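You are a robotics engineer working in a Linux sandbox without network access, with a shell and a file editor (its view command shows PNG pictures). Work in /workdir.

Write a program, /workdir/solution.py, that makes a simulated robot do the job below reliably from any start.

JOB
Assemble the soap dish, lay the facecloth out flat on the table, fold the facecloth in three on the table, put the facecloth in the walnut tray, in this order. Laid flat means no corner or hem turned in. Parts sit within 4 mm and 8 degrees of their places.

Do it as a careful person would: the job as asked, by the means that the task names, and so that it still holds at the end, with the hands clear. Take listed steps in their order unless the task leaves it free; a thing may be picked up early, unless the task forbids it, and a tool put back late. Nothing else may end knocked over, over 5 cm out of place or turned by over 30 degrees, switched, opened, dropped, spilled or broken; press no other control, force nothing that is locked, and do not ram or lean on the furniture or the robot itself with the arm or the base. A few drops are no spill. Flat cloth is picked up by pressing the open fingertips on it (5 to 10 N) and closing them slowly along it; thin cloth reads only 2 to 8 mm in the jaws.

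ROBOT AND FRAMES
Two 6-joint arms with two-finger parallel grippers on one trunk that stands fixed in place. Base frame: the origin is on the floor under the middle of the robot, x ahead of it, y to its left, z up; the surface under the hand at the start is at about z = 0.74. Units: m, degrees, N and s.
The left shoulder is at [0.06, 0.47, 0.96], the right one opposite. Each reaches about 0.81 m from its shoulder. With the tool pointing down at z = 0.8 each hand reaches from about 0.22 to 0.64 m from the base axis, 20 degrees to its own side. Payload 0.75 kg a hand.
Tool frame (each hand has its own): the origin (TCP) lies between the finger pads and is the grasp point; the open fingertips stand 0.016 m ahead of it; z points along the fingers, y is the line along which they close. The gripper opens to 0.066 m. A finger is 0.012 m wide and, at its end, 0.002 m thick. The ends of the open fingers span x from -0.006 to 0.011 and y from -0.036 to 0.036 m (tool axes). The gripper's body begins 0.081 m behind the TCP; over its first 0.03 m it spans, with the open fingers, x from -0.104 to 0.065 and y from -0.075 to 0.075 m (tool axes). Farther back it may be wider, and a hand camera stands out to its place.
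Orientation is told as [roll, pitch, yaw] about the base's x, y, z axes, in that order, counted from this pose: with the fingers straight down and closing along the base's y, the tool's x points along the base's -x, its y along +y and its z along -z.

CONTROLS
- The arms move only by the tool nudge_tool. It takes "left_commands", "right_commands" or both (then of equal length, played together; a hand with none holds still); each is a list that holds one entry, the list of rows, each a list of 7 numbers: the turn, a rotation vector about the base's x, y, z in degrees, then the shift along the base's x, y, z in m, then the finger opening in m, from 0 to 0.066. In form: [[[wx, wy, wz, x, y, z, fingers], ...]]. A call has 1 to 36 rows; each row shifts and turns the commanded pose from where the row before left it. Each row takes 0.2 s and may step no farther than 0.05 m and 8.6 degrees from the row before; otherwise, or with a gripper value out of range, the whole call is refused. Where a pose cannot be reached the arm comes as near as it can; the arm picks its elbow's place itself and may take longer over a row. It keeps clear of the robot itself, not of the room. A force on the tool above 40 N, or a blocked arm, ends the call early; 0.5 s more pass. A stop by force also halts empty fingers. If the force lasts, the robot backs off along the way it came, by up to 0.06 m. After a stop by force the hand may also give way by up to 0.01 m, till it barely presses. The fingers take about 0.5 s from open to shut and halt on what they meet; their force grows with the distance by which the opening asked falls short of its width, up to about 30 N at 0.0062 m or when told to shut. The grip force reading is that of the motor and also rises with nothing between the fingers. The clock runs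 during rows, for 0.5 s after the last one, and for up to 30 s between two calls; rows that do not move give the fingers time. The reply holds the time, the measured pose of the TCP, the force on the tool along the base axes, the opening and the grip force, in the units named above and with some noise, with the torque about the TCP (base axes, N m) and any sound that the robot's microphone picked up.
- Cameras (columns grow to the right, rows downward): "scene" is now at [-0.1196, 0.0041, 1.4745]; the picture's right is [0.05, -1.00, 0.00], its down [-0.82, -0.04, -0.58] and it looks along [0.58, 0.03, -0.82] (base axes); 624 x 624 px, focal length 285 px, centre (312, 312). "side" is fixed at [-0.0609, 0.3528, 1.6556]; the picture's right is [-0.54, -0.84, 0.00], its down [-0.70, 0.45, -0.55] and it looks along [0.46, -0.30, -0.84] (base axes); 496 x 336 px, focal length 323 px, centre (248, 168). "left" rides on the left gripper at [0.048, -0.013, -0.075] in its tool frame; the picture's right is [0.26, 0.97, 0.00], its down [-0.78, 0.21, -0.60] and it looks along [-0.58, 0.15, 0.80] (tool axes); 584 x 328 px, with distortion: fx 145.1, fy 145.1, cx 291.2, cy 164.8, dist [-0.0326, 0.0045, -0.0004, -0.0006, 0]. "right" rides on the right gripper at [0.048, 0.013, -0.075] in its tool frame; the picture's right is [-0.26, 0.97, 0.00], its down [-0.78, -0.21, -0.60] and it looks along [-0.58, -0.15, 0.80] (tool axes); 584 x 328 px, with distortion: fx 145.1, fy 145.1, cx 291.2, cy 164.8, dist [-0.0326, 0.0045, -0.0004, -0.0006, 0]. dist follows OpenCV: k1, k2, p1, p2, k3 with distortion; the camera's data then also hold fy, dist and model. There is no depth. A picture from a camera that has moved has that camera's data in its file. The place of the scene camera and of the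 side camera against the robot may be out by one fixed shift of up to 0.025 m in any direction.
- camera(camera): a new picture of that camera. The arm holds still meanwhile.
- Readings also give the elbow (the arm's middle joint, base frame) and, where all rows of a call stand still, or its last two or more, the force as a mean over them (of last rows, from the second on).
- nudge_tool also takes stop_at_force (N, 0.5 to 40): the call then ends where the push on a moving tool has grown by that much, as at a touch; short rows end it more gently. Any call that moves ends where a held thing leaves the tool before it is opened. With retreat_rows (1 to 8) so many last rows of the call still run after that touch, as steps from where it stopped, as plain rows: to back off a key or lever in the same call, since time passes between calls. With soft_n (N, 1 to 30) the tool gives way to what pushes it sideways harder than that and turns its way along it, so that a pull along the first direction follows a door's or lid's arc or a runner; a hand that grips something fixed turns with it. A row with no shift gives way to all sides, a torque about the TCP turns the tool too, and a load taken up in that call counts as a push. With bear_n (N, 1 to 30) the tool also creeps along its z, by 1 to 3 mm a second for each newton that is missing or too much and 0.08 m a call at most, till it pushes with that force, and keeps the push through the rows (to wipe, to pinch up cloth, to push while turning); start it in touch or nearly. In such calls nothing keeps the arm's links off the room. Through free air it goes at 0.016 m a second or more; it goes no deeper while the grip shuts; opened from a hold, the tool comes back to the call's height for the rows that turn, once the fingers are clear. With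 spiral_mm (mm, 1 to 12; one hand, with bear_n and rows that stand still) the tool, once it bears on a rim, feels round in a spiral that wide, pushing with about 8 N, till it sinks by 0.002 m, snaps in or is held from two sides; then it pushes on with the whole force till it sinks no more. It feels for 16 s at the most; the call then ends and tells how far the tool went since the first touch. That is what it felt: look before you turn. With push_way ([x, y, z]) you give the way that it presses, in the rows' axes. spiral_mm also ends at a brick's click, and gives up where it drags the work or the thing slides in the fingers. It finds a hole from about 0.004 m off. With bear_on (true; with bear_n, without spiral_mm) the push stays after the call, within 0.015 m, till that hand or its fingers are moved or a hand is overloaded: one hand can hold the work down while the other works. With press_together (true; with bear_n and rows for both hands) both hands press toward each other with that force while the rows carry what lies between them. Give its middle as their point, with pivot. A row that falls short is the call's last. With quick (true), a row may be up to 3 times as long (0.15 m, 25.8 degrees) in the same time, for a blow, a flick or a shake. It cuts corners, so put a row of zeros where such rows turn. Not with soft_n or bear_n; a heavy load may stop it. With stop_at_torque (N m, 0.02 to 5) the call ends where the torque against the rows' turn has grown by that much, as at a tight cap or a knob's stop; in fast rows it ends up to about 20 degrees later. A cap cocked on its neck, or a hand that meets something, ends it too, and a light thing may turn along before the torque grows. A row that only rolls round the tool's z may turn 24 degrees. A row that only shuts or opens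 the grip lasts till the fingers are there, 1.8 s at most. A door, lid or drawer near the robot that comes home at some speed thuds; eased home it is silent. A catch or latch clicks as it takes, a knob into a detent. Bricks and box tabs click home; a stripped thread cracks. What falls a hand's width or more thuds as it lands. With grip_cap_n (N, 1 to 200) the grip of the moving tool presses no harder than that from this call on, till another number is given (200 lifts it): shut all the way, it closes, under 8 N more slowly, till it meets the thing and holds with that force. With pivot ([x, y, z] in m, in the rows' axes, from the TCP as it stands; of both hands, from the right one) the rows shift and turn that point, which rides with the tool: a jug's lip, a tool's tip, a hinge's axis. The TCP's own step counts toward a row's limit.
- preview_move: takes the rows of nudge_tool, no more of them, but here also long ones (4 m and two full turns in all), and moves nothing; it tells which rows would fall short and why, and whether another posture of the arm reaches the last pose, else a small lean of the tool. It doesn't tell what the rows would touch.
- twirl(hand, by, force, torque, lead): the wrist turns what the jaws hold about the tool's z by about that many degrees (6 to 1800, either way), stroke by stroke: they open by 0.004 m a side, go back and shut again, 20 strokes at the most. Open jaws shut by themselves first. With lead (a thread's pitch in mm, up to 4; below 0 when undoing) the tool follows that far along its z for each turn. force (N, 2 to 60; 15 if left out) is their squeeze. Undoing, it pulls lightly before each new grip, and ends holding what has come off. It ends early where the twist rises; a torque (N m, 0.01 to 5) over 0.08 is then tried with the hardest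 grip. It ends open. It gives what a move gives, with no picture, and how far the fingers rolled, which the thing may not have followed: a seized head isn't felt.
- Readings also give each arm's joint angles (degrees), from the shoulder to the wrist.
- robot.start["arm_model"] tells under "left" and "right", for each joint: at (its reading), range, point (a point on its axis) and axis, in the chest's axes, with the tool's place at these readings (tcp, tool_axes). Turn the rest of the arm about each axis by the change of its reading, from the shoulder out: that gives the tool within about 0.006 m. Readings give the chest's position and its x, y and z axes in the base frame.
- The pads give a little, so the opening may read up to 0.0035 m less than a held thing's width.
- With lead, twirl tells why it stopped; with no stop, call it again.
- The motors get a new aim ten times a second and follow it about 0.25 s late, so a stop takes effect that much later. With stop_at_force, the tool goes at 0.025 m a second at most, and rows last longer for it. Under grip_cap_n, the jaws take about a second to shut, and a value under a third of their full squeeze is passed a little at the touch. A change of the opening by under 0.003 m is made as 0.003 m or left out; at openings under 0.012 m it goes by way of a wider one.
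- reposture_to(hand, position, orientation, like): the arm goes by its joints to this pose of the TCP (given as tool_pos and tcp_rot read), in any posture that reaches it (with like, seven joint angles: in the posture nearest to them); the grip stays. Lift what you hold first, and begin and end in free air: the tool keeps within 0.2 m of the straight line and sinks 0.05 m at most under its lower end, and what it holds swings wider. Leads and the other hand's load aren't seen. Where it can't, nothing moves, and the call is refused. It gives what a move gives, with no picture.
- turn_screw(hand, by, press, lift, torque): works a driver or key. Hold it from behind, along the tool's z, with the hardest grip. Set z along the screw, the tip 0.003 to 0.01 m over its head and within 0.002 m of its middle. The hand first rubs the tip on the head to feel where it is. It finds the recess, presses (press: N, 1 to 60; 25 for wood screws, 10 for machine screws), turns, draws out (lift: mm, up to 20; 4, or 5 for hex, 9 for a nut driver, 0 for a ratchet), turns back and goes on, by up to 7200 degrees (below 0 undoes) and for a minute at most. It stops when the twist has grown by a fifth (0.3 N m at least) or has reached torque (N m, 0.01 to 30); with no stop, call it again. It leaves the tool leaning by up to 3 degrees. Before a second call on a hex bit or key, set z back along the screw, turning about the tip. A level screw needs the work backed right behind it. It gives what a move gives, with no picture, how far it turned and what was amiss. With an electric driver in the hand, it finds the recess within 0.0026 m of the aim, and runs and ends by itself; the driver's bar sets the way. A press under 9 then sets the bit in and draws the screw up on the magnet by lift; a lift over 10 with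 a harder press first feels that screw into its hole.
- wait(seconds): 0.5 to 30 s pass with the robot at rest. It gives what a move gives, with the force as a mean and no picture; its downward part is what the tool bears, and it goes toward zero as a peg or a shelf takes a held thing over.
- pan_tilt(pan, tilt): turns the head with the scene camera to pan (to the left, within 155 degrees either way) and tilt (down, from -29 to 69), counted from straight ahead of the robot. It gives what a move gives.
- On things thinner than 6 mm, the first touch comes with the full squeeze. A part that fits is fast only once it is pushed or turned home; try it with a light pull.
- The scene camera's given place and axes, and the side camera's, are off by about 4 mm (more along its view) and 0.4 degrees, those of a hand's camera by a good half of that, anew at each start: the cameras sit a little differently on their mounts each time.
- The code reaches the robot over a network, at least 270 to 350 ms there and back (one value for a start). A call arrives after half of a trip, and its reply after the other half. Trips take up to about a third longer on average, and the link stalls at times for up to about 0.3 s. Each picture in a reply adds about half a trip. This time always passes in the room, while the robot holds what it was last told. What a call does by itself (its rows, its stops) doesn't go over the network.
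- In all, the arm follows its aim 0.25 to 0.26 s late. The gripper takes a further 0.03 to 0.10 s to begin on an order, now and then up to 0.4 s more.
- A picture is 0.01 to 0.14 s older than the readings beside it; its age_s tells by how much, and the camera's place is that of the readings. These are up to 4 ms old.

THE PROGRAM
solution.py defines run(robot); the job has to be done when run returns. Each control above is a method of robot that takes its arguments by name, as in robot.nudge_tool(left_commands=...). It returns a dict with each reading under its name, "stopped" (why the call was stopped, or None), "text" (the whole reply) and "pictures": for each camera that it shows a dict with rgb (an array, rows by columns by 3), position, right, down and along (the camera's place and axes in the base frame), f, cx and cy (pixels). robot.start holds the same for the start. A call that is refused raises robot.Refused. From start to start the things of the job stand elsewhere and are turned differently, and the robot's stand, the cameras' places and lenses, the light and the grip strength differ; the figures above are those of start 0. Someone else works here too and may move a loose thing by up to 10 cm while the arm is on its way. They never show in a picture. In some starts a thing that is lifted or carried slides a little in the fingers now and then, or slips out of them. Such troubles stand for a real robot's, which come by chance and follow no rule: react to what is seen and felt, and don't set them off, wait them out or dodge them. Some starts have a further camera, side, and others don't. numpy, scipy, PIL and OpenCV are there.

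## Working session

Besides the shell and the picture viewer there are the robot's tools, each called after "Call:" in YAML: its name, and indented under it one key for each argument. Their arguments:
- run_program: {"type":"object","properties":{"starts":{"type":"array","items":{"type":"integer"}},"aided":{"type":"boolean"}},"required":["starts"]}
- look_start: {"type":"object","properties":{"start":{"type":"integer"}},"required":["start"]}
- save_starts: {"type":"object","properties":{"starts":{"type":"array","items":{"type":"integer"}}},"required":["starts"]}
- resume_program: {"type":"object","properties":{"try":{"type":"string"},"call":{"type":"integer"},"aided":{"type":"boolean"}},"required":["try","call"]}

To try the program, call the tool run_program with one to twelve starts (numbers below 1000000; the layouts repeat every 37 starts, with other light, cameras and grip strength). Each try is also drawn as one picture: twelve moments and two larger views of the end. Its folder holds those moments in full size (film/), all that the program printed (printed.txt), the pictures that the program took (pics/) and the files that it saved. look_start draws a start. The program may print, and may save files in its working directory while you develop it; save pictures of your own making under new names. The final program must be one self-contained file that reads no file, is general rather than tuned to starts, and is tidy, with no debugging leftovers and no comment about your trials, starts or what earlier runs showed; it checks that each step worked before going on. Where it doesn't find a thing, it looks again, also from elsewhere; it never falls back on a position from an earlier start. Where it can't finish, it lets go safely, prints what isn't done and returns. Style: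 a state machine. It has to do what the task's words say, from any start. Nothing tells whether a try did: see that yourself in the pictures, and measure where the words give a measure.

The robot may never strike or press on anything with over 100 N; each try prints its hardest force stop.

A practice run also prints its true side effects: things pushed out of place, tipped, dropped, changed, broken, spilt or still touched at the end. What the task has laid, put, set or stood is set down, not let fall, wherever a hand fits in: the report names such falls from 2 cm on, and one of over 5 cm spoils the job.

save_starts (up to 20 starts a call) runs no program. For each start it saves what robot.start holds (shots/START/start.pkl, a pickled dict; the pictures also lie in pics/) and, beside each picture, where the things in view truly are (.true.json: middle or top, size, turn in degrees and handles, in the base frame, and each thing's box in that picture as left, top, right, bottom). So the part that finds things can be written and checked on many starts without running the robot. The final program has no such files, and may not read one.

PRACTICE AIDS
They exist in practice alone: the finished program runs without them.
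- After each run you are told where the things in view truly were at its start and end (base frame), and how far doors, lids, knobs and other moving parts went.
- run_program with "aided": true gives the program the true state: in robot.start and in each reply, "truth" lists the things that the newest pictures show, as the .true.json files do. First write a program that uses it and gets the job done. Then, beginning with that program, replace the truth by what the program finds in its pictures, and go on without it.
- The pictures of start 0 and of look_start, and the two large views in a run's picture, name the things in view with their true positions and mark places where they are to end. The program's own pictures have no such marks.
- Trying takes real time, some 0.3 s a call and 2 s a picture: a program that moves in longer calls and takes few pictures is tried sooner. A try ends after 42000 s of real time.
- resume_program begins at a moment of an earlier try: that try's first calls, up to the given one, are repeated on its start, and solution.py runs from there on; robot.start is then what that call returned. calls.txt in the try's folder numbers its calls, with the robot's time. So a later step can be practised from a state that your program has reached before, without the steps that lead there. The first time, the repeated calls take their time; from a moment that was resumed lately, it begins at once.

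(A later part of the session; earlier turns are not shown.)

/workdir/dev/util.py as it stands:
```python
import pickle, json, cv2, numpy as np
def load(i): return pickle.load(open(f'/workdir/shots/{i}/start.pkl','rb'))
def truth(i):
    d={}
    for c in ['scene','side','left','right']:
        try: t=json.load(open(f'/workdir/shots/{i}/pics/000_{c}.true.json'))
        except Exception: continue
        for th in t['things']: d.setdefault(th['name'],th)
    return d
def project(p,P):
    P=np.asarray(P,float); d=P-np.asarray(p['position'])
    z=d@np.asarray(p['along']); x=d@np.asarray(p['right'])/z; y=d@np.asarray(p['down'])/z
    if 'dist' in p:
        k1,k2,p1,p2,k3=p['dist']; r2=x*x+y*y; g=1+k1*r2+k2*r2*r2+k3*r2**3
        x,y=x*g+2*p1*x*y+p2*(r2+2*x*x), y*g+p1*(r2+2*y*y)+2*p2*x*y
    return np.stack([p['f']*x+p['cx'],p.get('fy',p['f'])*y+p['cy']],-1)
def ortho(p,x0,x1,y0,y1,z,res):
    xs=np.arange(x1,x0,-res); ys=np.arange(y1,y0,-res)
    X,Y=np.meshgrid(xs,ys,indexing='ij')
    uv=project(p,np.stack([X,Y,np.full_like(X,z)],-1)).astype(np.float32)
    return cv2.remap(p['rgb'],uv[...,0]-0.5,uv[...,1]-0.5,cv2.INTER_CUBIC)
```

```bash
cd /workdir; cat dev/b_vision.py
```

```text
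from a_motion import *  # JOIN

# ---------------------------------------------------------------- pictures

TABLE = 0.74
FARTHEST = 0.72
MIDDLE, DEPTH = 0.4, 0.19       # things are looked for this near to this x, between the robot's deck and the leaflet
MIX = np.array([[1 / 3, 2, 0], [1 / 3, -2, 2], [1 / 3, 0, -2]], np.float32)


def shades(rgb):
    """Brightness, redness and yellowness on a log scale, where light and colour cast only add."""
    return np.log(np.asarray(rgb, np.float32) + 12) @ MIX


class View:
    """A picture with its camera. The rows of `axes` are the picture's right, down and along."""

    def __init__(self, picture):
        self.rgb = np.asarray(picture["rgb"], np.float32)
        self.shades = shades(cv2.GaussianBlur(self.rgb, (0, 0), 0.6))
        self.eye = np.array(picture["position"], float)
        u, _, v = np.linalg.svd(np.array([picture["right"], picture["down"], picture["along"]], float))
        self.axes = u @ v
        self.lens = np.array([[picture["f"], 0, picture["cx"] - 0.5],
                              [0, picture.get("fy", picture["f"]), picture["cy"] - 0.5], [0, 0, 1]])
        self.dist = np.array(picture.get("dist", np.zeros(5)), float)
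        self.clear = np.ones(self.rgb.shape[:2], np.float32)

    def posed(self, eye, axes):
        view = copy.copy(self)
        view.eye, view.axes = eye, axes
        return view

    def hide_fingers(self):
        """Marks the black fingers, which reach in from the lower edge of a hand camera's picture."""
        dark = (cv2.blur(self.rgb, (3, 3)).max(2) < 62).astype(np.uint8)
        bulk = cv2.morphologyEx(dark, cv2.MORPH_OPEN, np.ones((9, 9), np.uint8))
        labels = cv2.connectedComponents(bulk)[1]
        fingers = np.isin(labels, labels[-12][labels[-12] > 0]).astype(np.uint8)
        for _ in range(14):
            fingers = cv2.dilate(fingers, np.ones((3, 3), np.uint8)) & dark
        self.clear = 1.0 - cv2.dilate(fingers, np.ones((7, 7), np.uint8)).astype(np.float32)

    def without(self, *things):
        """The same view with whatever lies behind these things hidden."""
        view = copy.copy(self)
        view.clear = self.clear.copy()
        for thing in things:
            rim = thing.shape.sides()[0]
            pixels = self.pixels(thing.foot + np.vstack([rim, rim + thing.shape.size[2] * UP]) @ thing.axes.T)
            hull = cv2.convexHull(np.int32(np.round(pixels)))
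            cv2.polylines(cv2.fillConvexPoly(view.clear, hull, 0.0), [hull], True, 0.0, 3)
        return view

    def in_sight(self, thing):
        """The share of a thing's outline that nothing hides."""
        points, _, _, weights = thing.shape.outline((self.eye - thing.foot) @ thing.axes)
        clear = self.sample(self.clear, self.pixels(thing.foot + points @ thing.axes.T)[None])[0] > 0.99
        return weights[clear].sum() / weights.sum()

    def shows(self, thing):
        return self.sample(self.clear, self.pixels(np.c_[thing.corners(), [thing.foot[2]] * 4])[None]).sum() > 1.5

    def wood(self):
        """The shades of the bare table top in this picture."""
        pixels = Plan((0.45, 0.0), 0.4, 0.008).pixels(self, TABLE)
        seen = self.sample(self.shades, pixels)[self.sample(self.clear, pixels) > 0.9]
        wood = seen[(seen[:, 0] > 4.6) & (seen[:, 2] > 0.15)]
        return np.median(wood, axis=0) if len(wood) > 50 else shades(WOOD)

    def pixels(self, points, eye=None, axes=None):
        d = (np.asarray(points, float) - (self.eye if eye is None else eye)) @ (self.axes if axes is None else axes).T
        depth = np.maximum(d[..., 2], 0.3 * np.hypot(d[..., 0], d[..., 1]) + 1e-9)
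        x, y = d[..., 0] / depth, d[..., 1] / depth
        k1, k2, p1, p2, k3 = self.dist
        r2 = x * x + y * y
        gain = 1 + r2 * (k1 + r2 * (k2 + r2 * k3))
        x, y = x * gain + 2 * p1 * x * y + p2 * (r2 + 2 * x * x), y * gain + p1 * (r2 + 2 * y * y) + 2 * p2 * x * y
        return np.stack([self.lens[0, 0] * x + self.lens[0, 2], self.lens[1, 1] * y + self.lens[1, 2]], -1)

    def on_level(self, pixels, z):
        flat = cv2.undistortPoints(np.asarray(pixels, float).reshape(-1, 1, 2), self.lens, self.dist)[:, 0]
        rays = np.c_[flat, np.ones(len(flat))] @ self.axes
        return self.eye + rays * ((z - self.eye[2]) / np.minimum(rays[:, 2:], -1e-3))

    def sample(self, image, pixels):
        pixels = np.asarray(pixels, np.float32)
        return cv2.remap(image, pixels[..., 0], pixels[..., 1], cv2.INTER_LINEAR, borderValue=0)


class Plan:
    """A square of the table seen from straight above: rows run along x, columns along y."""

    def __init__(self, centre, half, grain, yaw=0.0):
        self.centre, self.grain = np.array(centre[:2], float), grain
        self.middle = int(round(half / grain))
        self.turn = rot_z(yaw)[:2, :2]

    def places(self, cells):
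        return self.centre + (np.asarray(cells, float) - self.middle) * self.grain @ self.turn.T

    def cells(self, places):
        return (np.asarray(places, float)[..., :2] - self.centre) @ self.turn / self.grain + self.middle

    def grid(self):
        return self.places(np.moveaxis(np.indices((2 * self.middle + 1,) * 2), 0, -1))

    def beyond(self, first, shape):
        """Which cells of a block lie where no thing is looked for."""
        return np.abs(self.places(first + np.moveaxis(np.indices(shape), 0, -1))[..., 0] - MIDDLE) > DEPTH

    def pixels(self, view, z):
        grid = self.grid()
        return view.pixels(np.dstack([grid, np.full(grid.shape[:2], z)]))


# ---------------------------------------------------------------- rigid things

GREY, WOOD, WHITE, SHADOW = (130, 133, 138), (205, 170, 120), (232, 229, 225), (50, 48, 45)


class Shape:
    """A rounded box standing on its foot. `tell` weighs the shades so that the box is the higher."""

    def __init__(self, size, colour, tell, corner, rounding=0.0, taper=0.0, grounds=(GREY, WOOD)):
        self.size, self.colour, self.tell = np.array(size), colour, np.array(tell, np.float32)
        self.corner, self.rounding, self.taper, self.grounds = corner, rounding, taper, grounds
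        self.count = (self.size / 2 - corner) / 0.002

    def profile(self, colours, wood):
        """From the colours along lines across its outline, a value that falls where they leave it."""
        return colours / colours.max(1, keepdims=True) @ MIX @ self.tell

    def pattern(self, x, y, ground):
        inside = (np.abs(x) < self.size[0] / 2) & (np.abs(y) < self.size[1] / 2)
        return np.where(inside[..., None], self.colour, ground)

    def sides(self):
        """Points of the footprint's straight sides and their outward normals."""
        points, normals = [], []
        for k in (0, 1):
            run = self.size[1 - k] / 2 - self.corner
            along = np.linspace(-run, run, int(np.clip(round(self.count[1 - k]), 8, 30)))
            for sign in (-1, 1):
                points.append(np.outer(along, np.eye(3)[1 - k]) + sign * self.size[k] / 2 * np.eye(3)[k])
                normals.append(np.tile(sign * np.eye(3)[k], (len(along), 1)))
        return np.vstack(points), np.vstack(normals)

    def outline(self, eye):
        """Points of the outline seen from `eye`, their tangents, outward normals and weights."""
        points, normals = self.sides()
        top = points + (self.size[2] - self.rounding) * UP - self.rounding * normals
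        foot = points + self.rounding * UP - (self.rounding + self.taper) * normals
        tangents = np.cross(UP, normals)
        facing = np.einsum("ij,ij->i", np.cross(tangents, top - foot), eye - top) > 0
        core = np.where(facing[:, None], foot, top)
        across = np.cross(tangents, eye - core)
        across /= np.linalg.norm(across, axis=1, keepdims=True)
        return core + self.rounding * across, tangents, across, np.where(facing, 0.35, 1.0)


class Slats(Shape):
    """The rack: four slats on two cross bars."""
    WIDTH, PITCH = 0.010, 0.016

    def profile(self, colours, wood):
        _, red, yellow = np.moveaxis(np.log(colours) @ MIX - wood, -1, 0)
        bamboo = colours.mean(-1) * np.clip((yellow + 0.55) / 0.45, 0, 1)
        return bamboo / np.maximum(bamboo.max(1, keepdims=True), 0.5 * np.exp(wood[0]))

    def pattern(self, x, y, ground):
        inside = (np.abs(x) < self.size[0] / 2) & (np.abs(y) < self.size[1] / 2)
        slat = np.abs(y % self.PITCH - self.PITCH / 2) < self.WIDTH / 2
        gap = 0.75 * np.array(SHADOW) + 0.25 * np.array(ground)
        return np.where(inside[..., None], np.where(slat[..., None], self.colour, gap), ground)

    def outline(self, eye):
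        points, normals = [], []
        for middle in (np.arange(4) - 1.5) * self.PITCH:
            for sign in (-1, 1):
                for x in np.linspace(-0.048, 0.048, 14):
                    points.append([x, middle + sign * self.WIDTH / 2, self.size[2]])
                    normals.append([0, sign, 0])
                for y in (-0.002, 0, 0.002):
                    points.append([sign * self.size[0] / 2, middle + y, self.size[2]])
                    normals.append([sign, 0, 0])
        points, normals = np.array(points), np.array(normals, float)
        facing = np.einsum("ij,ij->i", normals, eye - points) > 0.004
        return points, np.cross(UP, normals), normals, np.where(facing, 0.15, 1.0) * (1 + 2 * np.abs(normals[:, 0]))


class Fingertips:
    """The edges of the open fingers near their tips, in the tool's axes."""

    @staticmethod
    def profile(colours, wood):
        return -(colours / colours.max(1, keepdims=True)).mean(-1)

    @staticmethod
    def outline(eye):
        far, near = np.array([-0.0006, 0.0324, 0.015]), np.array([0.0094, 0.0326, 0.015])
        lines = [(far, near, (0, 0, 1), np.linspace(0.3, 0.7, 4)),
                 (far, (-0.0122, 0.0355, -0.02), (-1, 0, 0), np.linspace(0.1, 0.8, 8)),
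                 (near, (0.0112, 0.048, -0.004), (1, 0, 0), np.linspace(0.15, 0.8, 8))]
        rows = [(mirror * (start + share * (end - start)), mirror * unit(end - start), outward)
                for mirror in np.array([[1, 1, 1], [1, -1, 1]]) for start, end, outward, shares in lines for share in shares]
        return *np.moveaxis(np.array(rows), 1, 0), np.ones(len(rows))


SHAPES = {
    "fingertips": Fingertips,
    "dish": Shape((0.1177, 0.0694, 0.0183), WHITE, (1.0, 0.0, -0.6), 0.012, 0.001, 0.002),
    "rack": Slats((0.105, 0.058, 0.0203), (215, 190, 130), (0.8, 0.0, 0.6), 0.0, grounds=(GREY, WOOD, WHITE)),
    "soap": Shape((0.0745, 0.0463, 0.024), (232, 170, 175), (0.2, 0.8, -0.4), 0.009, 0.0057),
    "grey tray": Shape((0.150, 0.290, 0.013), GREY, (0.0, -0.4, -0.8), 0.02, 0.001, 0.003, (WOOD,)),
    "walnut tray": Shape((0.348, 0.188, 0.025), (110, 75, 58), (-0.5, 0.9, -0.5), 0.025, 0.002, 0.001, (WOOD,)),
}


class Thing:
    """A shape at a place: `foot` is the middle of its underside, `axes` its own axes as columns."""

    def __init__(self, name, foot, axes):
        self.name, self.shape = name, SHAPES[name]
        self.foot, self.axes = np.array(foot, float), axes

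    @property
    def yaw(self):
        return wrap(heading(self.axes[:, 0]), 180)

    @property
    def tilt(self):
        return float(np.degrees(np.arccos(min(abs(self.axes[2, 2]), 1.0))))

    @property
    def top(self):
        return self.foot + self.shape.size[2] * self.axes[:, 2]

    def level(self, z):
        return Thing(self.name, at(self.foot, z), rot_z(self.yaw))

    def moved(self, by):
        """The thing moved by x, y, yaw and, if they are given, by z, roll and pitch."""
        x, y, yaw, z, roll, pitch = np.r_[by, np.zeros(6 - len(by))]
        return Thing(self.name, self.foot + [x, y, z], turn([roll, pitch, yaw]) @ self.axes)

    def within(self, origin, axes):
        """The same thing told in another frame."""
        return Thing(self.name, (self.foot - origin) @ axes, axes.T @ self.axes)

    def out_of(self, origin, axes):
        return Thing(self.name, origin + axes @ self.foot, axes @ self.axes)

    def corners(self, margin=0.0):
        half = self.shape.size[:2] / 2 + margin
        return self.foot[:2] + (np.array([[1, 1], [-1, 1], [-1, -1], [1, -1]]) * half) @ self.axes[:2, :2].T

    def distance(self, places):
        """How far places on the table lie outside its footprint."""
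        own = np.abs((np.asarray(places)[..., :2] - self.foot[:2]) @ self.axes[:2, :2])
        beyond = own - self.shape.size[:2] / 2 + self.shape.corner
        return np.linalg.norm(np.maximum(beyond, 0), axis=-1) + np.minimum(beyond.max(-1), 0) - self.shape.corner


def search(view, name, foot_z, centre, reach, yaws=range(-90, 90, 6)):
    """Best match of a shape's pattern within `reach` of a place: (likeness up to 1, Thing)."""
    shape = SHAPES[name]
    grain = 0.002 if shape.size[0] * shape.size[1] < 0.02 else 0.005
    half = np.round((shape.size[:2] / 2 + 5 * grain) / grain).astype(int)
    x, y = np.meshgrid(*[np.arange(-h, h + 1) * grain for h in half], indexing="ij")
    patterns = [shades(cv2.GaussianBlur(shape.pattern(x, y, g).astype(np.float32), (0, 0), 0.9)) for g in shape.grounds]
    whole = Plan(centre, reach + np.linalg.norm(half) * grain, grain)
    pixels = whole.pixels(view, foot_z + 0.8 * shape.size[2])
    clear = view.sample(view.clear, pixels)[..., None]
    seen = view.sample(view.shades, pixels)
    filled = np.where((clear > 0.9) & (whole.grid()[..., :1] < FARTHEST), seen, shades(shape.grounds[0]))
    best = (-1.0, None)
    for yaw in yaws:
        plan = Plan(centre, whole.middle * grain, grain, yaw)
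        spin = cv2.getRotationMatrix2D((whole.middle,) * 2, -yaw, 1.0)
        image = cv2.warpAffine(filled, spin, filled.shape[:2], borderMode=cv2.BORDER_REPLICATE)
        span = int(reach / grain)
        low = whole.middle - span - half
        image = image[low[0]:image.shape[0] - low[0], low[1]:image.shape[1] - low[1]]
        mean = cv2.blur(image, tuple(2 * half[::-1] + 1))
        spread = np.sqrt(np.maximum(cv2.blur(image * image, tuple(2 * half[::-1] + 1)) - mean * mean, 0).sum(2))
        spread = spread[half[0]:-half[0], half[1]:-half[1]]
        off_table = plan.beyond(low + half, spread.shape)
        for pattern in patterns:
            contrast = np.sqrt(pattern.var((0, 1)).sum())
            likeness = cv2.matchTemplate(image, pattern, cv2.TM_CCOEFF_NORMED) * np.minimum(spread / (0.6 * contrast), 1)
            hue = (mean[half[0]:-half[0], half[1]:-half[1]] - pattern.mean((0, 1)))[..., 1:]
            likeness -= np.maximum(np.linalg.norm(hue, axis=2) - 0.35, 0) + off_table
            cell = np.unravel_index(np.argmax(likeness), likeness.shape)
            if likeness[cell] > best[0]:
                best = (float(likeness[cell]), Thing(name, at(plan.places(low + half + cell), foot_z), rot_z(yaw)))
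    return best


def search_tray(view, name, centre, reach):
    """Where a tray's footprint covers most of its colour, with bare table round it: (likeness, Thing)."""
    size, grain = SHAPES[name].size, 0.005
    plan = Plan(centre, reach + 0.23, grain)
    pixels = plan.pixels(view, TABLE + 0.7 * size[2])
    light, red, yellow = np.moveaxis(view.sample(view.shades, pixels) - view.wood, -1, 0)
    if name == "walnut tray":
        tray, other = (light < -0.25) & (red > 0.08) & (red - yellow > 0.15), light > -0.22
    else:
        tray, other = (yellow < -0.27) & (light > -0.75) & (red > -0.7), (yellow > -0.2) & (light > -1.0)
    votes = (tray.astype(np.float32) - other) * (view.sample(view.clear, pixels) > 0.9) * (plan.grid()[..., 0] < FARTHEST)
    best = (-1.0, None)
    for yaw in range(-90, 90, 3):
        outside = (np.abs(Plan((0, 0), 0.23, grain, -yaw).grid()) - size[:2] / 2).max(-1)
        inner, ring = outside < 0, (outside >= 0) & (outside < 0.025)
        likeness = cv2.matchTemplate(votes, np.float32(0.65 * inner / inner.sum() - 0.35 * ring / ring.sum()), cv2.TM_CCORR)
        likeness -= plan.beyond(len(inner) // 2, likeness.shape)
        cell = np.array(np.unravel_index(np.argmax(likeness), likeness.shape))
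        if likeness.max() > best[0]:
            best = (float(likeness.max()), Thing(name, at(plan.places(cell + len(inner) // 2), TABLE), rot_z(yaw)))
    return best


def find_edges(view, thing, span):
    """Where the picture has an edge within `span` pixels of each point of a thing's outline.

    Returns the points (in the thing's axes), the edges' pixels, their normals and their weights."""
    points, tangents, outward, weights = thing.shape.outline((view.eye - thing.foot) @ thing.axes)
    place = lambda p: view.pixels(thing.foot + p @ thing.axes.T)
    pixels = place(points)
    along = place(points + 0.001 * tangents) - pixels
    normals = along[:, ::-1] * [1, -1] / np.maximum(np.linalg.norm(along, axis=1, keepdims=True), 1e-9)
    normals *= np.where(np.einsum("ij,ij->i", normals, place(points + 0.001 * outward) - pixels) < 0, -1, 1)[:, None]
    offsets = np.arange(-span - 1.5, span + 1.51, 0.5)
    lines = pixels[:, None] + offsets[:, None] * normals[:, None]
    side = normals[:, None, ::-1] * [1, -1]
    colours = 12 + sum(view.sample(view.rgb, lines + k * side) for k in (-1, 0, 1)) / 3
    profile = thing.shape.profile(colours, view.wood)
    fall = profile[:, :-4] - profile[:, 4:]
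    offsets = offsets[2:-2]
    peak = 1 + np.argmax((fall * np.exp(-0.5 * (offsets / span) ** 2))[:, 1:-1], axis=1)
    rows = np.arange(len(peak))
    before, height, after = (fall[rows, peak + k] for k in (-1, 0, 1))
    shift = offsets[peak] + 0.25 * np.clip((after - before) / np.maximum(2 * height - before - after, 1e-6), -2, 2)
    clear = view.sample(view.clear, lines)[rows, peak + 2] * view.sample(view.clear, pixels[:, None])[:, 0] > 0.99
    weights = weights * np.clip(height / 0.15, 0, 1) * (height > 0.05)
    keep = clear & (weights > 0)
    return points[keep], (pixels + shift[:, None] * normals)[keep], normals[keep], weights[keep]


def fit(model, spread, spans=(8, 5, 3, 2), known=None):
    """Fits numbers, each 0 give or take its `spread`, so that outlines meet the pictures' edges.

    model(numbers) gives a list of (view, eye, camera axes, thing); `known` edges of theirs are met first.
    Returns the numbers and, for each of that list, its edges and the share of its outline that met them."""
    spread = np.asarray(spread, float)
    numbers = np.zeros(len(spread))

    def misses(x):
        return [np.einsum("ij,ij->i", view.pixels(t.foot + points @ t.axes.T, eye, axes) - pixels, normals)
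                for (view, eye, axes, t), (points, pixels, normals, _) in zip(model(x * spread), edges)]

    for span, edges in [(s, known) for s in (60, 20, 6) if known] + [(s, None) for s in spans]:
        edges = edges or [find_edges(view.posed(eye, axes), t, span) for view, eye, axes, t in model(numbers * spread)]
        weights = np.concatenate([e[3] for e in edges])
        now = np.concatenate(misses(numbers))
        slopes = np.stack([np.concatenate(misses(numbers + 1e-3 * e)) - now for e in np.eye(len(spread))], 1) / 1e-3
        change = np.zeros(len(spread))
        for scale in np.geomspace(span, span / 3, 6):
            trust = 0.5 * weights / (1 + ((now + slopes @ change) / scale) ** 2) ** 2
            normal = slopes.T @ (slopes * trust[:, None]) + np.eye(len(spread))
            change = -np.linalg.solve(normal, slopes.T @ (trust * now) + numbers)
        numbers = numbers + change
    shares = [float(edge[3][np.abs(miss) < 1.0].sum() / t.shape.outline((eye - t.foot) @ t.axes)[3].sum())
              for (_, eye, _, t), miss, edge in zip(model(numbers * spread), misses(numbers), edges)]
    return numbers * spread, edges, shares


def refine(view, thing, spread=(0.006, 0.006, 5.0), spans=(6, 4, 2)):
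    """Fits a thing to a picture: (share of its outline that was met, Thing, edges)."""
    by, edges, shares = fit(lambda x: [(view, view.eye, view.axes, thing.moved(x))], spread, spans)
    return shares[0], thing.moved(by), edges[0]
```

```bash
cd /workdir; cat dev/c_eyes.py dev/e_base.py
```

```text
from b_vision import *  # JOIN

# ---------------------------------------------------------------- the cameras and the arms' errors

PARTS = ("dish", "rack", "soap")
TRAYS = ("grey tray", "walnut tray")
TRAY_FLOOR = TABLE + 0.006
ASIDE = {h: (SHOULDER[h] + [0.2, side * 0.22, 0.09], pointing(side * 20)) for h, side in zip(HANDS, (1, -1))}
JOINT_SPREAD = [1.5, 0.8, 1.0, 3.0, 2.0, 3.0]
MOUNT_SPREAD = {"scene": [0.015] * 3 + [0.4] * 3, "left": [0.0004] * 3 + [0.23] * 3, "right": [0.0004] * 3 + [0.23] * 3}


def viewpoint(hand, target, distance, yaw, lean=0.0, toward=180.0):
    """A pose from which the hand's camera sees `target` clear of the fingers, as near as the arm gets."""
    for _ in range(40):
        tool = pointing(yaw, lean, toward)
        position = target - tool @ [0.048 - 0.1 * distance, 0.0, distance - 0.075]
        if reachable(hand, position, tool):
            break
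        outward = lean * way(toward) + 3 * way(heading(target - SHOULDER[hand]))
        lean, toward = np.linalg.norm(outward), heading(outward)
    return position, tool


def camera_pose(view, mounts, offsets):
    eye, axes = mounts[view.camera]
    if view.camera not in HANDS:
        return eye, axes
    position, tool = forward(view.camera, view.joints + offsets[view.camera])[:2]
    return position + tool @ eye, axes @ tool.T


def nudged(pose, by):
    return pose[0] + by[:3], pose[1] @ turn(by[3:])


class Eyes:
    """Takes pictures and gives each the place that its camera truly had."""

    def __init__(self, arms):
        self.arms = arms
        views = {camera: View(arms.robot.start["pictures"][camera]) for camera in MOUNT_SPREAD}
        self.mounts = {"scene": (views["scene"].eye, views["scene"].axes)}
        self.given_mounts = {}
        for hand in HANDS:
            position, tool = arms.pose(hand)
            self.given_mounts[hand] = self.mounts[hand] = ((views[hand].eye - position) @ tool, views[hand].axes @ tool)

    def look(self, camera):
        return self.view(camera, self.arms.robot.camera(camera=camera)["pictures"][camera])

    def view(self, camera, picture):
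        view = View(picture)
        view.camera = camera
        if camera in HANDS:
            eye, axes = self.given_mounts[camera]
            tool = view.axes.T @ axes
            view.joints = inverse(camera, view.eye - tool @ eye, tool)
            view.hide_fingers()
        view.eye, view.axes = camera_pose(view, self.mounts, self.arms.offsets)
        return view

    def measure_mount(self, hand, views):
        """Finds a hand camera's true place on its tool from where it sees the open fingertips."""
        eye, axes = self.given_mounts[hand]
        tips = Thing("fingertips", np.zeros(3), np.eye(3))
        bare = [copy.copy(view) for view in views]
        for view in bare:
            view.clear = np.ones_like(view.clear)
        shift, _, shares = fit(lambda x: [(v, eye + x, axes, tips) for v in bare], [0.003] * 3, (12, 8, 5, 3, 2))
        self.mount_dev = (shift, shares)  # DEV
        if max(shares) > 0.5:
            self.mounts[hand] = (eye + shift, axes)

    def calibrate(self, views, things):
        """Finds the errors of both arms and of the scene camera with which all pictures show the same things.

        Returns the things where they truly are, and for each camera how much of them it met."""
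        for hand in HANDS:
            self.measure_mount(hand, [view for view in views if view.camera == hand])
        seen = []
        for view in views:
            view.eye, view.axes = camera_pose(view, self.mounts, self.arms.offsets)
            for thing in filter(view.shows, things.values()):
                likeness, found = find(view, thing.name, thing.foot, 0.08)
                if found:
                    found = found.moved([0, 0, 180 * (found.axes[:, 0] @ thing.axes[:, 0] < 0)])
                    tilts = [0.01, 0.01, 4.0] + ([0.008, 4.0, 4.0] if view.camera in HANDS else [0.012, 0.4, 0.4])
                    share, _, edges = refine(view, found, tilts, (8, 6, 4, 2))
                    if share > 0.35:
                        seen.append((view, thing.name, edges))
        spread = np.r_[JOINT_SPREAD * 2, np.ravel(list(MOUNT_SPREAD.values())), [0.05, 0.05, 10.0] * len(things),
                       ([0.0003] * 3 + [0.06] * 3) * len(views)]

        def unpack(x):
            joints, mounts, moves, plays = np.split(x, np.cumsum([12, 18, 3 * len(things)]))
            return ({c: nudged(self.mounts[c], by) for c, by in zip(MOUNT_SPREAD, mounts.reshape(-1, 6))},
                    dict(zip(HANDS, joints.reshape(-1, 6))),
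                    {n: things[n].moved(by) for n, by in zip(things, moves.reshape(-1, 3))}, plays.reshape(-1, 6))

        def model(x):
            mounts, offsets, placed, plays = unpack(x)
            poses = {view: nudged(camera_pose(view, mounts, offsets), play) for view, play in zip(views, plays)}
            return [(view, *poses[view], placed[name]) for view, name, _ in seen]

        if not seen:
            return things, dict.fromkeys(MOUNT_SPREAD, 0.0)
        numbers, _, shares = fit(model, spread, (3, 2), [edges for _, _, edges in seen])
        self.mounts, self.arms.offsets, placed, self.plays = unpack(numbers)
        self.shares = [(views.index(v), n[:4], round(s, 2)) for (v, n, _), s in zip(seen, shares)]  # DEV
        return placed, {c: sum(s for (view, _, _), s in zip(seen, shares) if view.camera == c) for c in MOUNT_SPREAD}


def find(view, name, centre, reach, foot_z=TRAY_FLOOR):
    """Roughly where a picture shows a thing: (likeness, Thing or None)."""
    likeness, thing = search_tray(view, name, centre, reach) if name in TRAYS else search(view, name, foot_z, centre, reach)
    return likeness, thing if likeness > (0.4 if name in TRAYS else 0.45) else None
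from d_cloth import *  # JOIN

# ---------------------------------------------------------------- the job


class GiveUp(Exception):
    """The job can't be taken further."""


class Station:
    """The arms, the cameras and what is known of the things on the table."""

    def __init__(self, robot):
        self.arms = Arms(robot)
        self.eyes = Eyes(self.arms)
        self.things = {}
        self.leaflet = np.zeros((0, 2))

    def travel(self, goals, **options):
        """A move through free air, taken up again more slowly if it was stopped."""
        for step in (0.03, 0.02, 0.012):
            if self.arms.go(goals, step=step, **options):
                return True
        return False

    def find_things(self, view):
        """Adds the things that a picture shows and that aren't known yet."""
        for name in ("soap", "dish", "rack") + TRAYS:
            near = [t.foot for t in self.things.values() if "walnut tray" not in (name, t.name)]
            if name not in self.things:
                thing = find(view, name, *((near[0], 0.28) if near else ((MIDDLE, 0.0), 0.65)))[1]
                if thing:
                    self.things[name] = thing

    def look_round(self):
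        """Finds things with the scene camera, and those that it misses with the hands' cameras."""
        self.travel(ASIDE, jaw=OPEN)
        scene = self.eyes.look("scene")
        self.find_things(scene)
        for hand, target in (("left", (0.28, 0.24)), ("right", (0.36, -0.36)), ("left", (0.3, 0.05))):
            if len(self.things) < len(PARTS + TRAYS):
                self.travel({**ASIDE, hand: viewpoint(hand, at(target, TABLE), 0.3, 0, 15)})
                self.find_things(self.eyes.look(hand))
        return scene

    def track(self, view, name):
        """Follows a tray that has been moved; whether it has."""
        known = self.things[name]
        found = find(view, name, known.foot, 0.14)[1]
        if found:
            share, found, _ = refine(view, found, (0.01, 0.01, 4.0), (8, 6, 4, 2))
            shift = max(np.linalg.norm(found.foot - known.foot), 0.003 * abs(wrap(found.yaw - known.yaw, 180)))
            if shift > 0.008 and share > refine(view, known, (0.002, 0.002, 0.5), (3, 2))[0] + 0.1:
                print("   moved:", name, known.foot, found.foot)  # DEV
                self.things[name] = found
                return True
        return False

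    def tour(self):
        """Pictures of both trays from each hand, for the calibration."""
        grey, walnut = (self.things[name].foot for name in TRAYS)
        views = []
        for poses in ({"left": (grey, 0.28, -5, 12), "right": (walnut, 0.36, 0, 22)},
                      {"left": (grey, 0.22, -35, 15, 90), "right": (walnut, 0.30, -65, 10, -60)},
                      {"left": (walnut, 0.48, 0, 35, -90)}, {"right": (grey, 0.36, 0, 30, 90)}):
            self.travel({**ASIDE, **{hand: viewpoint(hand, *pose) for hand, pose in poses.items()}})
            views += [self.eyes.look(hand) for hand in poses]
        return views

    def survey(self):
        """Finds all rigid things and calibrates the arms and cameras on them; whether that worked."""
        self.things = {}
        scene = self.look_round()
        if len(self.things) < len(PARTS + TRAYS):
            return False
        views = self.tour()
        self.travel(ASIDE)
        later = self.eyes.look("scene")
        for name, thing in self.things.items():
            before, after = (find(view, name, thing.foot, 0.12)[1] for view in (scene, later))
            if before and (after is None or np.linalg.norm(before.foot - after.foot) > 0.008):
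                print("   moved:", name)  # DEV
                return False
        self.things, met = self.eyes.calibrate([scene] + views, self.things)
        print("   met", {k: round(v, 1) for k, v in met.items()})  # DEV
        return min(met.values()) > 1.5
```

```bash
cd /workdir; cat dev/h_dish.py; cat dev/exp.py; cat solution.py
```

```text
from g_spread import *  # JOIN

# ---------------------------------------------------------------- the soap dish

FITTER = "left"
SEAT = {"dish": 0.0, "rack": 0.0055, "soap": 0.026}                 # each part's foot above the dish's foot
GRIP_DEPTHS = {"rack": (0.009, 0.007, 0.005), "soap": (0.015, 0.012, 0.009)}
LYING_FLAT = (0.006, 0.006, 5.0, 0.001, 0.4, 0.4)
LYING_ANYHOW = (0.006, 0.006, 5.0, 0.005, 6.0, 6.0)
AS_GRIPPED = (0.004, 0.002, 2.0, 0.002, 0.1, 0.1)
SLID = [(0, 0, 0), (0, 0, 0, -0.005), (0, 0, 0, 0, 0, 10), (0, 0, 0, 0, 0, -10), (0.008, 0, 0), (-0.008, 0, 0)]
NEARBY = [(0, 0, 0), (0.005, 0, 0), (-0.005, 0, 0), (0, 0.005, 0), (0, -0.005, 0)]
TIPPED = [(0, 0, 0), (0, 0.003, 0, 0.006, 13, 0), (0, -0.003, 0, 0.006, -13, 0), (0, 0, 0, 0.006, 0, 7), (0, 0, 0, 0.006, 0, -7)]


def match(view, guess, spread):
    """Fits a part to a hand's picture: (how well its visible outline is met, Thing)."""
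    share, thing, _ = refine(view, guess, spread, (8, 6, 4, 2))
    return min(share / max(view.in_sight(thing), 0.25), 1.0), thing


class DishWork(Handler):
    """Finds the parts of the soap dish from close above and sets one on the other."""

    def covering(self, name):
        """The later parts that lie on this one."""
        later = PARTS[PARTS.index(name) + 1:]
        return [self.things[n] for n in later if self.things[name].distance(self.things[n].foot) < 0.01]

    def level_under(self, part):
        """The height at which a part would lie flat where it is."""
        dish = self.things["dish"]
        if part.name != "dish" and dish.distance(part.foot) < -0.015:
            return dish.foot[2] + SEAT[part.name]
        return TRAY_FLOOR if self.things["grey tray"].distance(part.foot) < 0 else TABLE

    def recognise(self, view, name):
        """The part as a hand's picture shows it, or None."""
        known = self.things[name]
        bare = view.without(*self.covering(name))
        quality, part = match(bare, known.level(self.level_under(known)), LYING_FLAT)
        if quality < 0.9:
            guesses = [known, search(view, name, known.foot[2], known.foot, 0.12)[1]]
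            guesses += [Thing(name, upper.foot, upper.axes) for upper in self.covering(name)[:1]]
            guesses = [guess.level(self.level_under(guess)) for guess in guesses]
            fits = [match(bare, guess.moved(by), LYING_FLAT) for guess in guesses for by in NEARBY]
            loose = [match(bare, guess.moved(by), LYING_ANYHOW) for guess in guesses for by in TIPPED]
            quality, part = max(fits + [(q - 0.1, t) for q, t in loose], key=lambda f: f[0])
        print("      %s %s yaw %.1f tilt %.1f quality %.2f" % (name, (part.foot * 1000).round(1), part.yaw, part.tilt, quality))  # DEV
        return part if quality > 0.55 else None

    def examine(self, name):
        """Looks from close above at a part and at what lies on it; whether all of that was recognised."""
        for _ in range(3):
            known, pile = self.things[name], [self.things[name]] + self.covering(name)
            height = max(max(part.top[2] for part in pile) + 0.035, TABLE + 0.065)
            self.travel({FITTER: tips_at(FITTER, at(known.foot, height), known.yaw)}, jaw=OPEN, settle=True)
            view = self.eyes.look(FITTER)
            for part in pile[::-1]:
                found = self.recognise(view, part.name)
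                if found is None:
                    return False
                self.things[part.name] = found
            if np.linalg.norm(found.foot - known.foot) < 0.015 and abs(wrap(found.yaw - known.yaw, 180)) < 12:
                return True
        return False

    def locate(self, name):
        """Examines a part, and looks for it from farther off if it isn't where it was; whether it was found."""
        pile = [self.things[name]] + self.covering(name)
        for camera, pose in ((FITTER, viewpoint(FITTER, pile[0].foot, 0.28, 0, 12)), ("scene", ASIDE[FITTER])):
            if self.examine(name):
                return True
            self.travel({FITTER: pose})
            view = self.eyes.look(camera)
            self.track(view, "grey tray")
            for count in range(len(pile), 0, -1):
                top = pile[count - 1]
                likeness, found = find(view, top.name, top.foot, 0.2, self.level_under(top))
                print("      looked for", top.name, camera, round(likeness, 2), found and found.foot)  # DEV
                if found and (count == len(pile) or likeness > 0.6):
                    self.things.update({p.name: Thing(p.name, at(found.foot, p.foot[2]), found.axes) for p in pile[:count]})
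        return self.examine(name)

    def seat(self, name):
        """Where a part belongs."""
        dish, rack = self.things["dish"], self.things["rack"]
        middle = dish.foot if name == "rack" else between(dish.foot, rack.foot, 0.5)
        return Thing(name, at(middle, dish.foot[2] + SEAT[name]), rot_z(dish.yaw))

    def seated(self, name, within):
        part, seat = self.things[name], self.seat(name)
        return (np.linalg.norm((part.foot - seat.foot)[:2]) < within and part.tilt < 2.5
                and abs(wrap(part.yaw - seat.yaw, 180)) < 1500 * within)

    def grip_pose(self, name):
        """The fingers across a part, as deep and as near its middle as its neighbours leave room for."""
        part = self.things[name]
        tool = part.axes @ pointing(wrap(heading(part.axes[:, 0]) - part.yaw))
        if not reachable(FITTER, part.top, tool):
            tool = reaching(FITTER, part.top, part.yaw)
        poses = [(part.top + part.axes @ [along, 0, -depth] - tool @ PAD, tool)
                 for along in (0, 0.008, -0.008, 0.016, -0.016) for depth in GRIP_DEPTHS[name]]
        return next((pose for pose in poses if self.fits(*pose, OPEN, {name, "grey tray"}, 0.001)), poses[2])

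    def take(self, name):
        """Grips a part that has just been examined; whether it is in the fingers."""
        position, tool = self.grip_pose(name)
        self.arms.go({FITTER: (position - 0.016 * tool[:, 2], tool)}, step=0.012, settle=True)
        found = self.recognise(self.eyes.look(FITTER).without(*self.covering(name)), name)
        if found is None or np.linalg.norm(found.foot - self.things[name].foot) > 0.005:
            return False
        self.things[name] = found
        self.arms.go({FITTER: self.grip_pose(name)}, step=0.008, ease=2, settle=True)
        print("      off", ((self.arms.position(FITTER) - self.grip_pose(name)[0]) * 1000).round(1))  # DEV
        self.arms.jaws([FITTER], 0.0, 2)
        self.in_hand = found.within(*self.arms.pose(FITTER))
        return self.grips(name)

    def grips(self, name):
        return abs(self.arms.width(FITTER) + 0.002 - SHAPES[name].size[1]) < 0.005

    def bring(self, goal, step=0.01, ease=3):
        """Moves the part in the hand to a pose and sees how it is held; the picture, or None if the part is lost."""
        held = self.in_hand
        tool = goal.axes @ rot_z(wrap(heading(held.axes[:, 0]) + 180 - held.yaw)) @ held.axes.T
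        if not reachable(FITTER, goal.foot - tool @ held.foot, tool):
            tool = reaching(FITTER, goal.foot - tool @ held.foot, yaw_of(tool))
        self.arms.go({FITTER: (goal.foot - tool @ held.foot, tool)}, step=step, twist=3.0, ease=ease, settle=True)
        pose = self.arms.pose(FITTER)
        part = self.things[held.name] = held.out_of(*pose)
        if not self.grips(held.name):
            print("      lost:", self.arms.reply["stopped"], self.arms.width(FITTER))  # DEV
            self.things[held.name] = part.level(self.level_under(part))
            return None
        view = self.eyes.look(FITTER)
        slid = [match(view, part.moved(by), LYING_ANYHOW) for by in SLID]
        quality, part = max([match(view, part, AS_GRIPPED)] + [(q - 0.08, t) for q, t in slid], key=lambda f: f[0])
        print("      off", ((part.foot - goal.foot) * 1000).round(1), "held", (part.within(*pose).foot * 1000).round(1), "tilt %.1f q %.2f" % (part.tilt, quality))  # DEV
        if quality > 0.55:
            self.things[held.name], self.in_hand = part, part.within(*pose)
        return view

    def way_in(self, name):
        """The poses by which a part comes down into its seat.

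        The rack goes in with one side low, slides till that side meets the wall of the dish, and is then levelled."""
        seat = self.seat(name)
        rim = self.things["dish"].top[2] - seat.foot[2]
        tips = self.tips(FITTER)[2] - self.things[name].foot[2]
        stages = {"rack": [(0.004, rim + 0.016, 10), (0.004, rim + 0.009, 10), (0.004, rim, 10),
                           (-0.002, rim - 0.001, 10), (-0.002, max(rim + 0.002 - tips, 0.0), 0)],
                  "soap": [(0, up, 0) for up in (0.015, 0.009, 0.004, 0.0)]}[name]
        return [Thing(name, [0, aside, up], turn([roll, 0, 0])).out_of(seat.foot, seat.axes) for aside, up, roll in stages]

    def dish_stays(self, view, name):
        """Whether the dish is still under the part in the hand, as far as a picture can tell."""
        view = view.without(*{self.things[name], *self.covering("dish")})
        dish = self.things["dish"]
        share, found, _ = refine(view, dish, LYING_FLAT)
        print("      dish again", ((found.foot - dish.foot) * 1000).round(1), "%.2f of %.2f" % (share, view.in_sight(dish)))  # DEV
        return view.in_sight(dish) < 0.1 or share > 0.3 * view.in_sight(dish)

    def lower(self, name):
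        """Brings the part in the hand down into its seat, anew if it ends beside it; False if the dish has gone."""
        for attempt in range(3):
            for stage, goal in enumerate(self.way_in(name)):
                view = self.bring(goal) if stage else self.bring(goal, 0.015, 1)
                if view is None:
                    return True
                if stage == 1 and not self.dish_stays(view, name):
                    return False
            off = (self.things[name].foot - goal.foot) @ goal.axes
            if np.linalg.norm(off[:2] * [1, name == "soap"]) < 0.0017 + 0.0004 * attempt:
                break
        return True

    def put(self, name):
        """Takes a part that has just been examined and sets it in its seat, or back if the dish has been moved."""
        if self.take(name):
            origin = self.things[name]
            lifted = Thing(name, at(origin.foot, self.way_in(name)[0].foot[2]), origin.axes)
            if self.bring(lifted, 0.012, 1) and not self.lower(name):
                all(self.bring(goal, 0.012, 1) for goal in (self.way_in(name)[0], lifted, origin.moved([0, 0, 0, 0.002])))
        self.arms.jaws([FITTER], OPEN, 3)
        position, tool = self.arms.pose(FITTER)
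        self.arms.go({FITTER: (position + 0.035 * UP, tool)}, step=0.012)
import sys,os,time; sys.path.insert(0,'/workdir/dev')
from h_dish import *
from dbg import *
from util import load
def start_no(): return int(os.getcwd().split('start')[-1].split('_')[0])
def begin(robot,cls=Station,fresh=False):
    """station with calibration, from the cache where there is one"""
    d=Dbg(robot); n=start_no(); f='/workdir/cal/%d.pkl'%n
    if os.path.exists(f) and not fresh:
        c=pickle.load(open(f,'rb'))
        real=d.start
        d.start=dict(real); d.start['pictures']=c['pictures']
        s=cls(d); s.arms.offsets=c['offsets']; s.arms.friction=c['friction']; s.eyes.mounts=c['mounts']; s.eyes.given_mounts=c['given']; s.things=c['things']
    else:
        s=cls(d); print('survey',Station.survey(s) or Station.survey(s),list(s.things))
        pickle.dump(dict(pictures={k:robot.start['pictures'][k] for k in MOUNT_SPREAD},offsets=s.arms.offsets,friction=s.arms.friction,mounts=s.eyes.mounts,given=s.eyes.given_mounts,things=s.things),open(f,'wb'))
    d.extra=lambda:dict(mounts=s.eyes.mounts,given=s.eyes.given_mounts,offsets=s.arms.offsets,things=dict(s.things))
    return d,s
def view_of(p):
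    """calibrated view from a saved picture"""
    class A: offsets=p['offsets']
    e=Eyes.__new__(Eyes); e.arms=A; e.mounts=p['mounts']; e.given_mounts=p['given']
    return e.view(p['cam'],p)
def looker(d,s):
    def look(tag,aside=True):
        if aside: s.travel(ASIDE)
        d.tag=tag; v=s.eyes.look('scene'); d.tag=''
        c=d.truth.get('facecloth')
        if c: print('   pic',d.n-1,tag,c['own_corners'],c['lies_open'],c['top_z'],{k:v for k,v in c.items() if k not in('own_corners','lies_open','top_z','name','corners','box','centre')})
        return find_cloth(v)
    return look
def flat(o):
    r=o.rectangle(0)
    return r and max(t.doubt() for t in r)<1.5 and np.all(np.abs(sides(r)-[LONG,SHORT-.005]*2)<0.016) and r
def flatten(d,s,tag=''):
    avoid=np.zeros((1,2))
    for i in range(8):
        d.tag=tag+'s%d'%i; o=s.look_at_cloth(); d.tag=''
        c=d.truth['facecloth']; r=o.rectangle(0)
        print('  look',d.n-1,c['lies_open'],c['top_z'],'area %.2f'%(o.area/.0896),r and (sides(r).round(3).tolist(),[round(t.doubt(),1) for t in r]),'t',s.arms.reply['t'])
        if flat(o) and max(s.pinch_pose(h,t)[0] for h,t in zip(('left','left','right','right'),r))<2: return r
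        cost,pair=s.best_pair(o,avoid)
        if cost<5:
            print('   spread %.1f'%cost,*[t.place for t in pair.values()]); avoid=s.spread(pair)
        else:
            hand,tip,places=s.best_drag(o,s.choose_place()); print('   drag (pair %.1f)'%cost,hand,tip.place,places[-1]); s.drag(hand,tip,places)
def foldit(d,s,r):
    C=np.array([t.place for t in r])
    ok=s.fold(dict(left=r[0],right=r[3]),dict(left=between(C[0],C[1],0.61),right=between(C[3],C[2],0.61)),TABLE+0.006)
    d.tag='f1'; o=s.look_at_cloth(); r=o.rectangle(0); T0=d.corners()
    def rel(T): # true corners along the cloth, from its far edge
        u=unit(C[1]+C[2]-C[0]-C[3]); return sorted(((T[:,:2]-(C[1]+C[2])/2)@u).round(3).tolist())
    print('  f1',ok,d.truth['facecloth']['lies_open'],d.truth['facecloth']['top_z'],r and sides(r),rel(T0))
    D=np.array([t.place for t in r])
    ok=s.fold(dict(left=r[1],right=r[2]),dict(left=between(D[0],D[1],0.02),right=between(D[3],D[2],0.02)),TABLE+0.014)
    d.tag='f2'; o=s.look_at_cloth(); d.tag=''; r=o.rectangle(0)
    print('  f2',ok,d.truth['facecloth']['lies_open'],d.truth['facecloth']['top_z'],r and sides(r),rel(d.corners()))
    return o
import sys; sys.path.insert(0,'/workdir/dev')
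from exp import *
NAMES=dict(dish='china soap dish',rack='bamboo soap rack',soap='pink rose soap')
def run(robot):
    d,s=begin(robot,DishWork); A=s.arms; H='left'
    def rel():
        T={n:d.truth[NAMES[n]] for n in PARTS}
        return ' | '.join('%s true %s %s %s seen %s'%(n,(np.subtract(T[n]['centre'],T['dish']['centre'])*1000).round(),wrap(T[n]['yaw']-T['dish']['yaw'],180),T[n]['tilt'],((s.things[n].foot-s.things['dish'].foot)*1000).round(1)) for n in ('rack','soap'))
    s.travel(ASIDE); log=[]
    for i in range(6):
        d.tag='dish'; ok=s.locate('dish')
        todo=[n for n,w in (('rack',0.0028),('soap',0.0022)) if not s.seated(n,w)]
        log.append('%s %s %s %s'%(ok,todo,A.reply['t'],rel())); print(log[-1])
        if not todo or not ok: break
        d.tag=todo[0]
        if s.locate(todo[0]): s.put(todo[0])
    print('\n'*3000,*log[1:],sep='\n')
```

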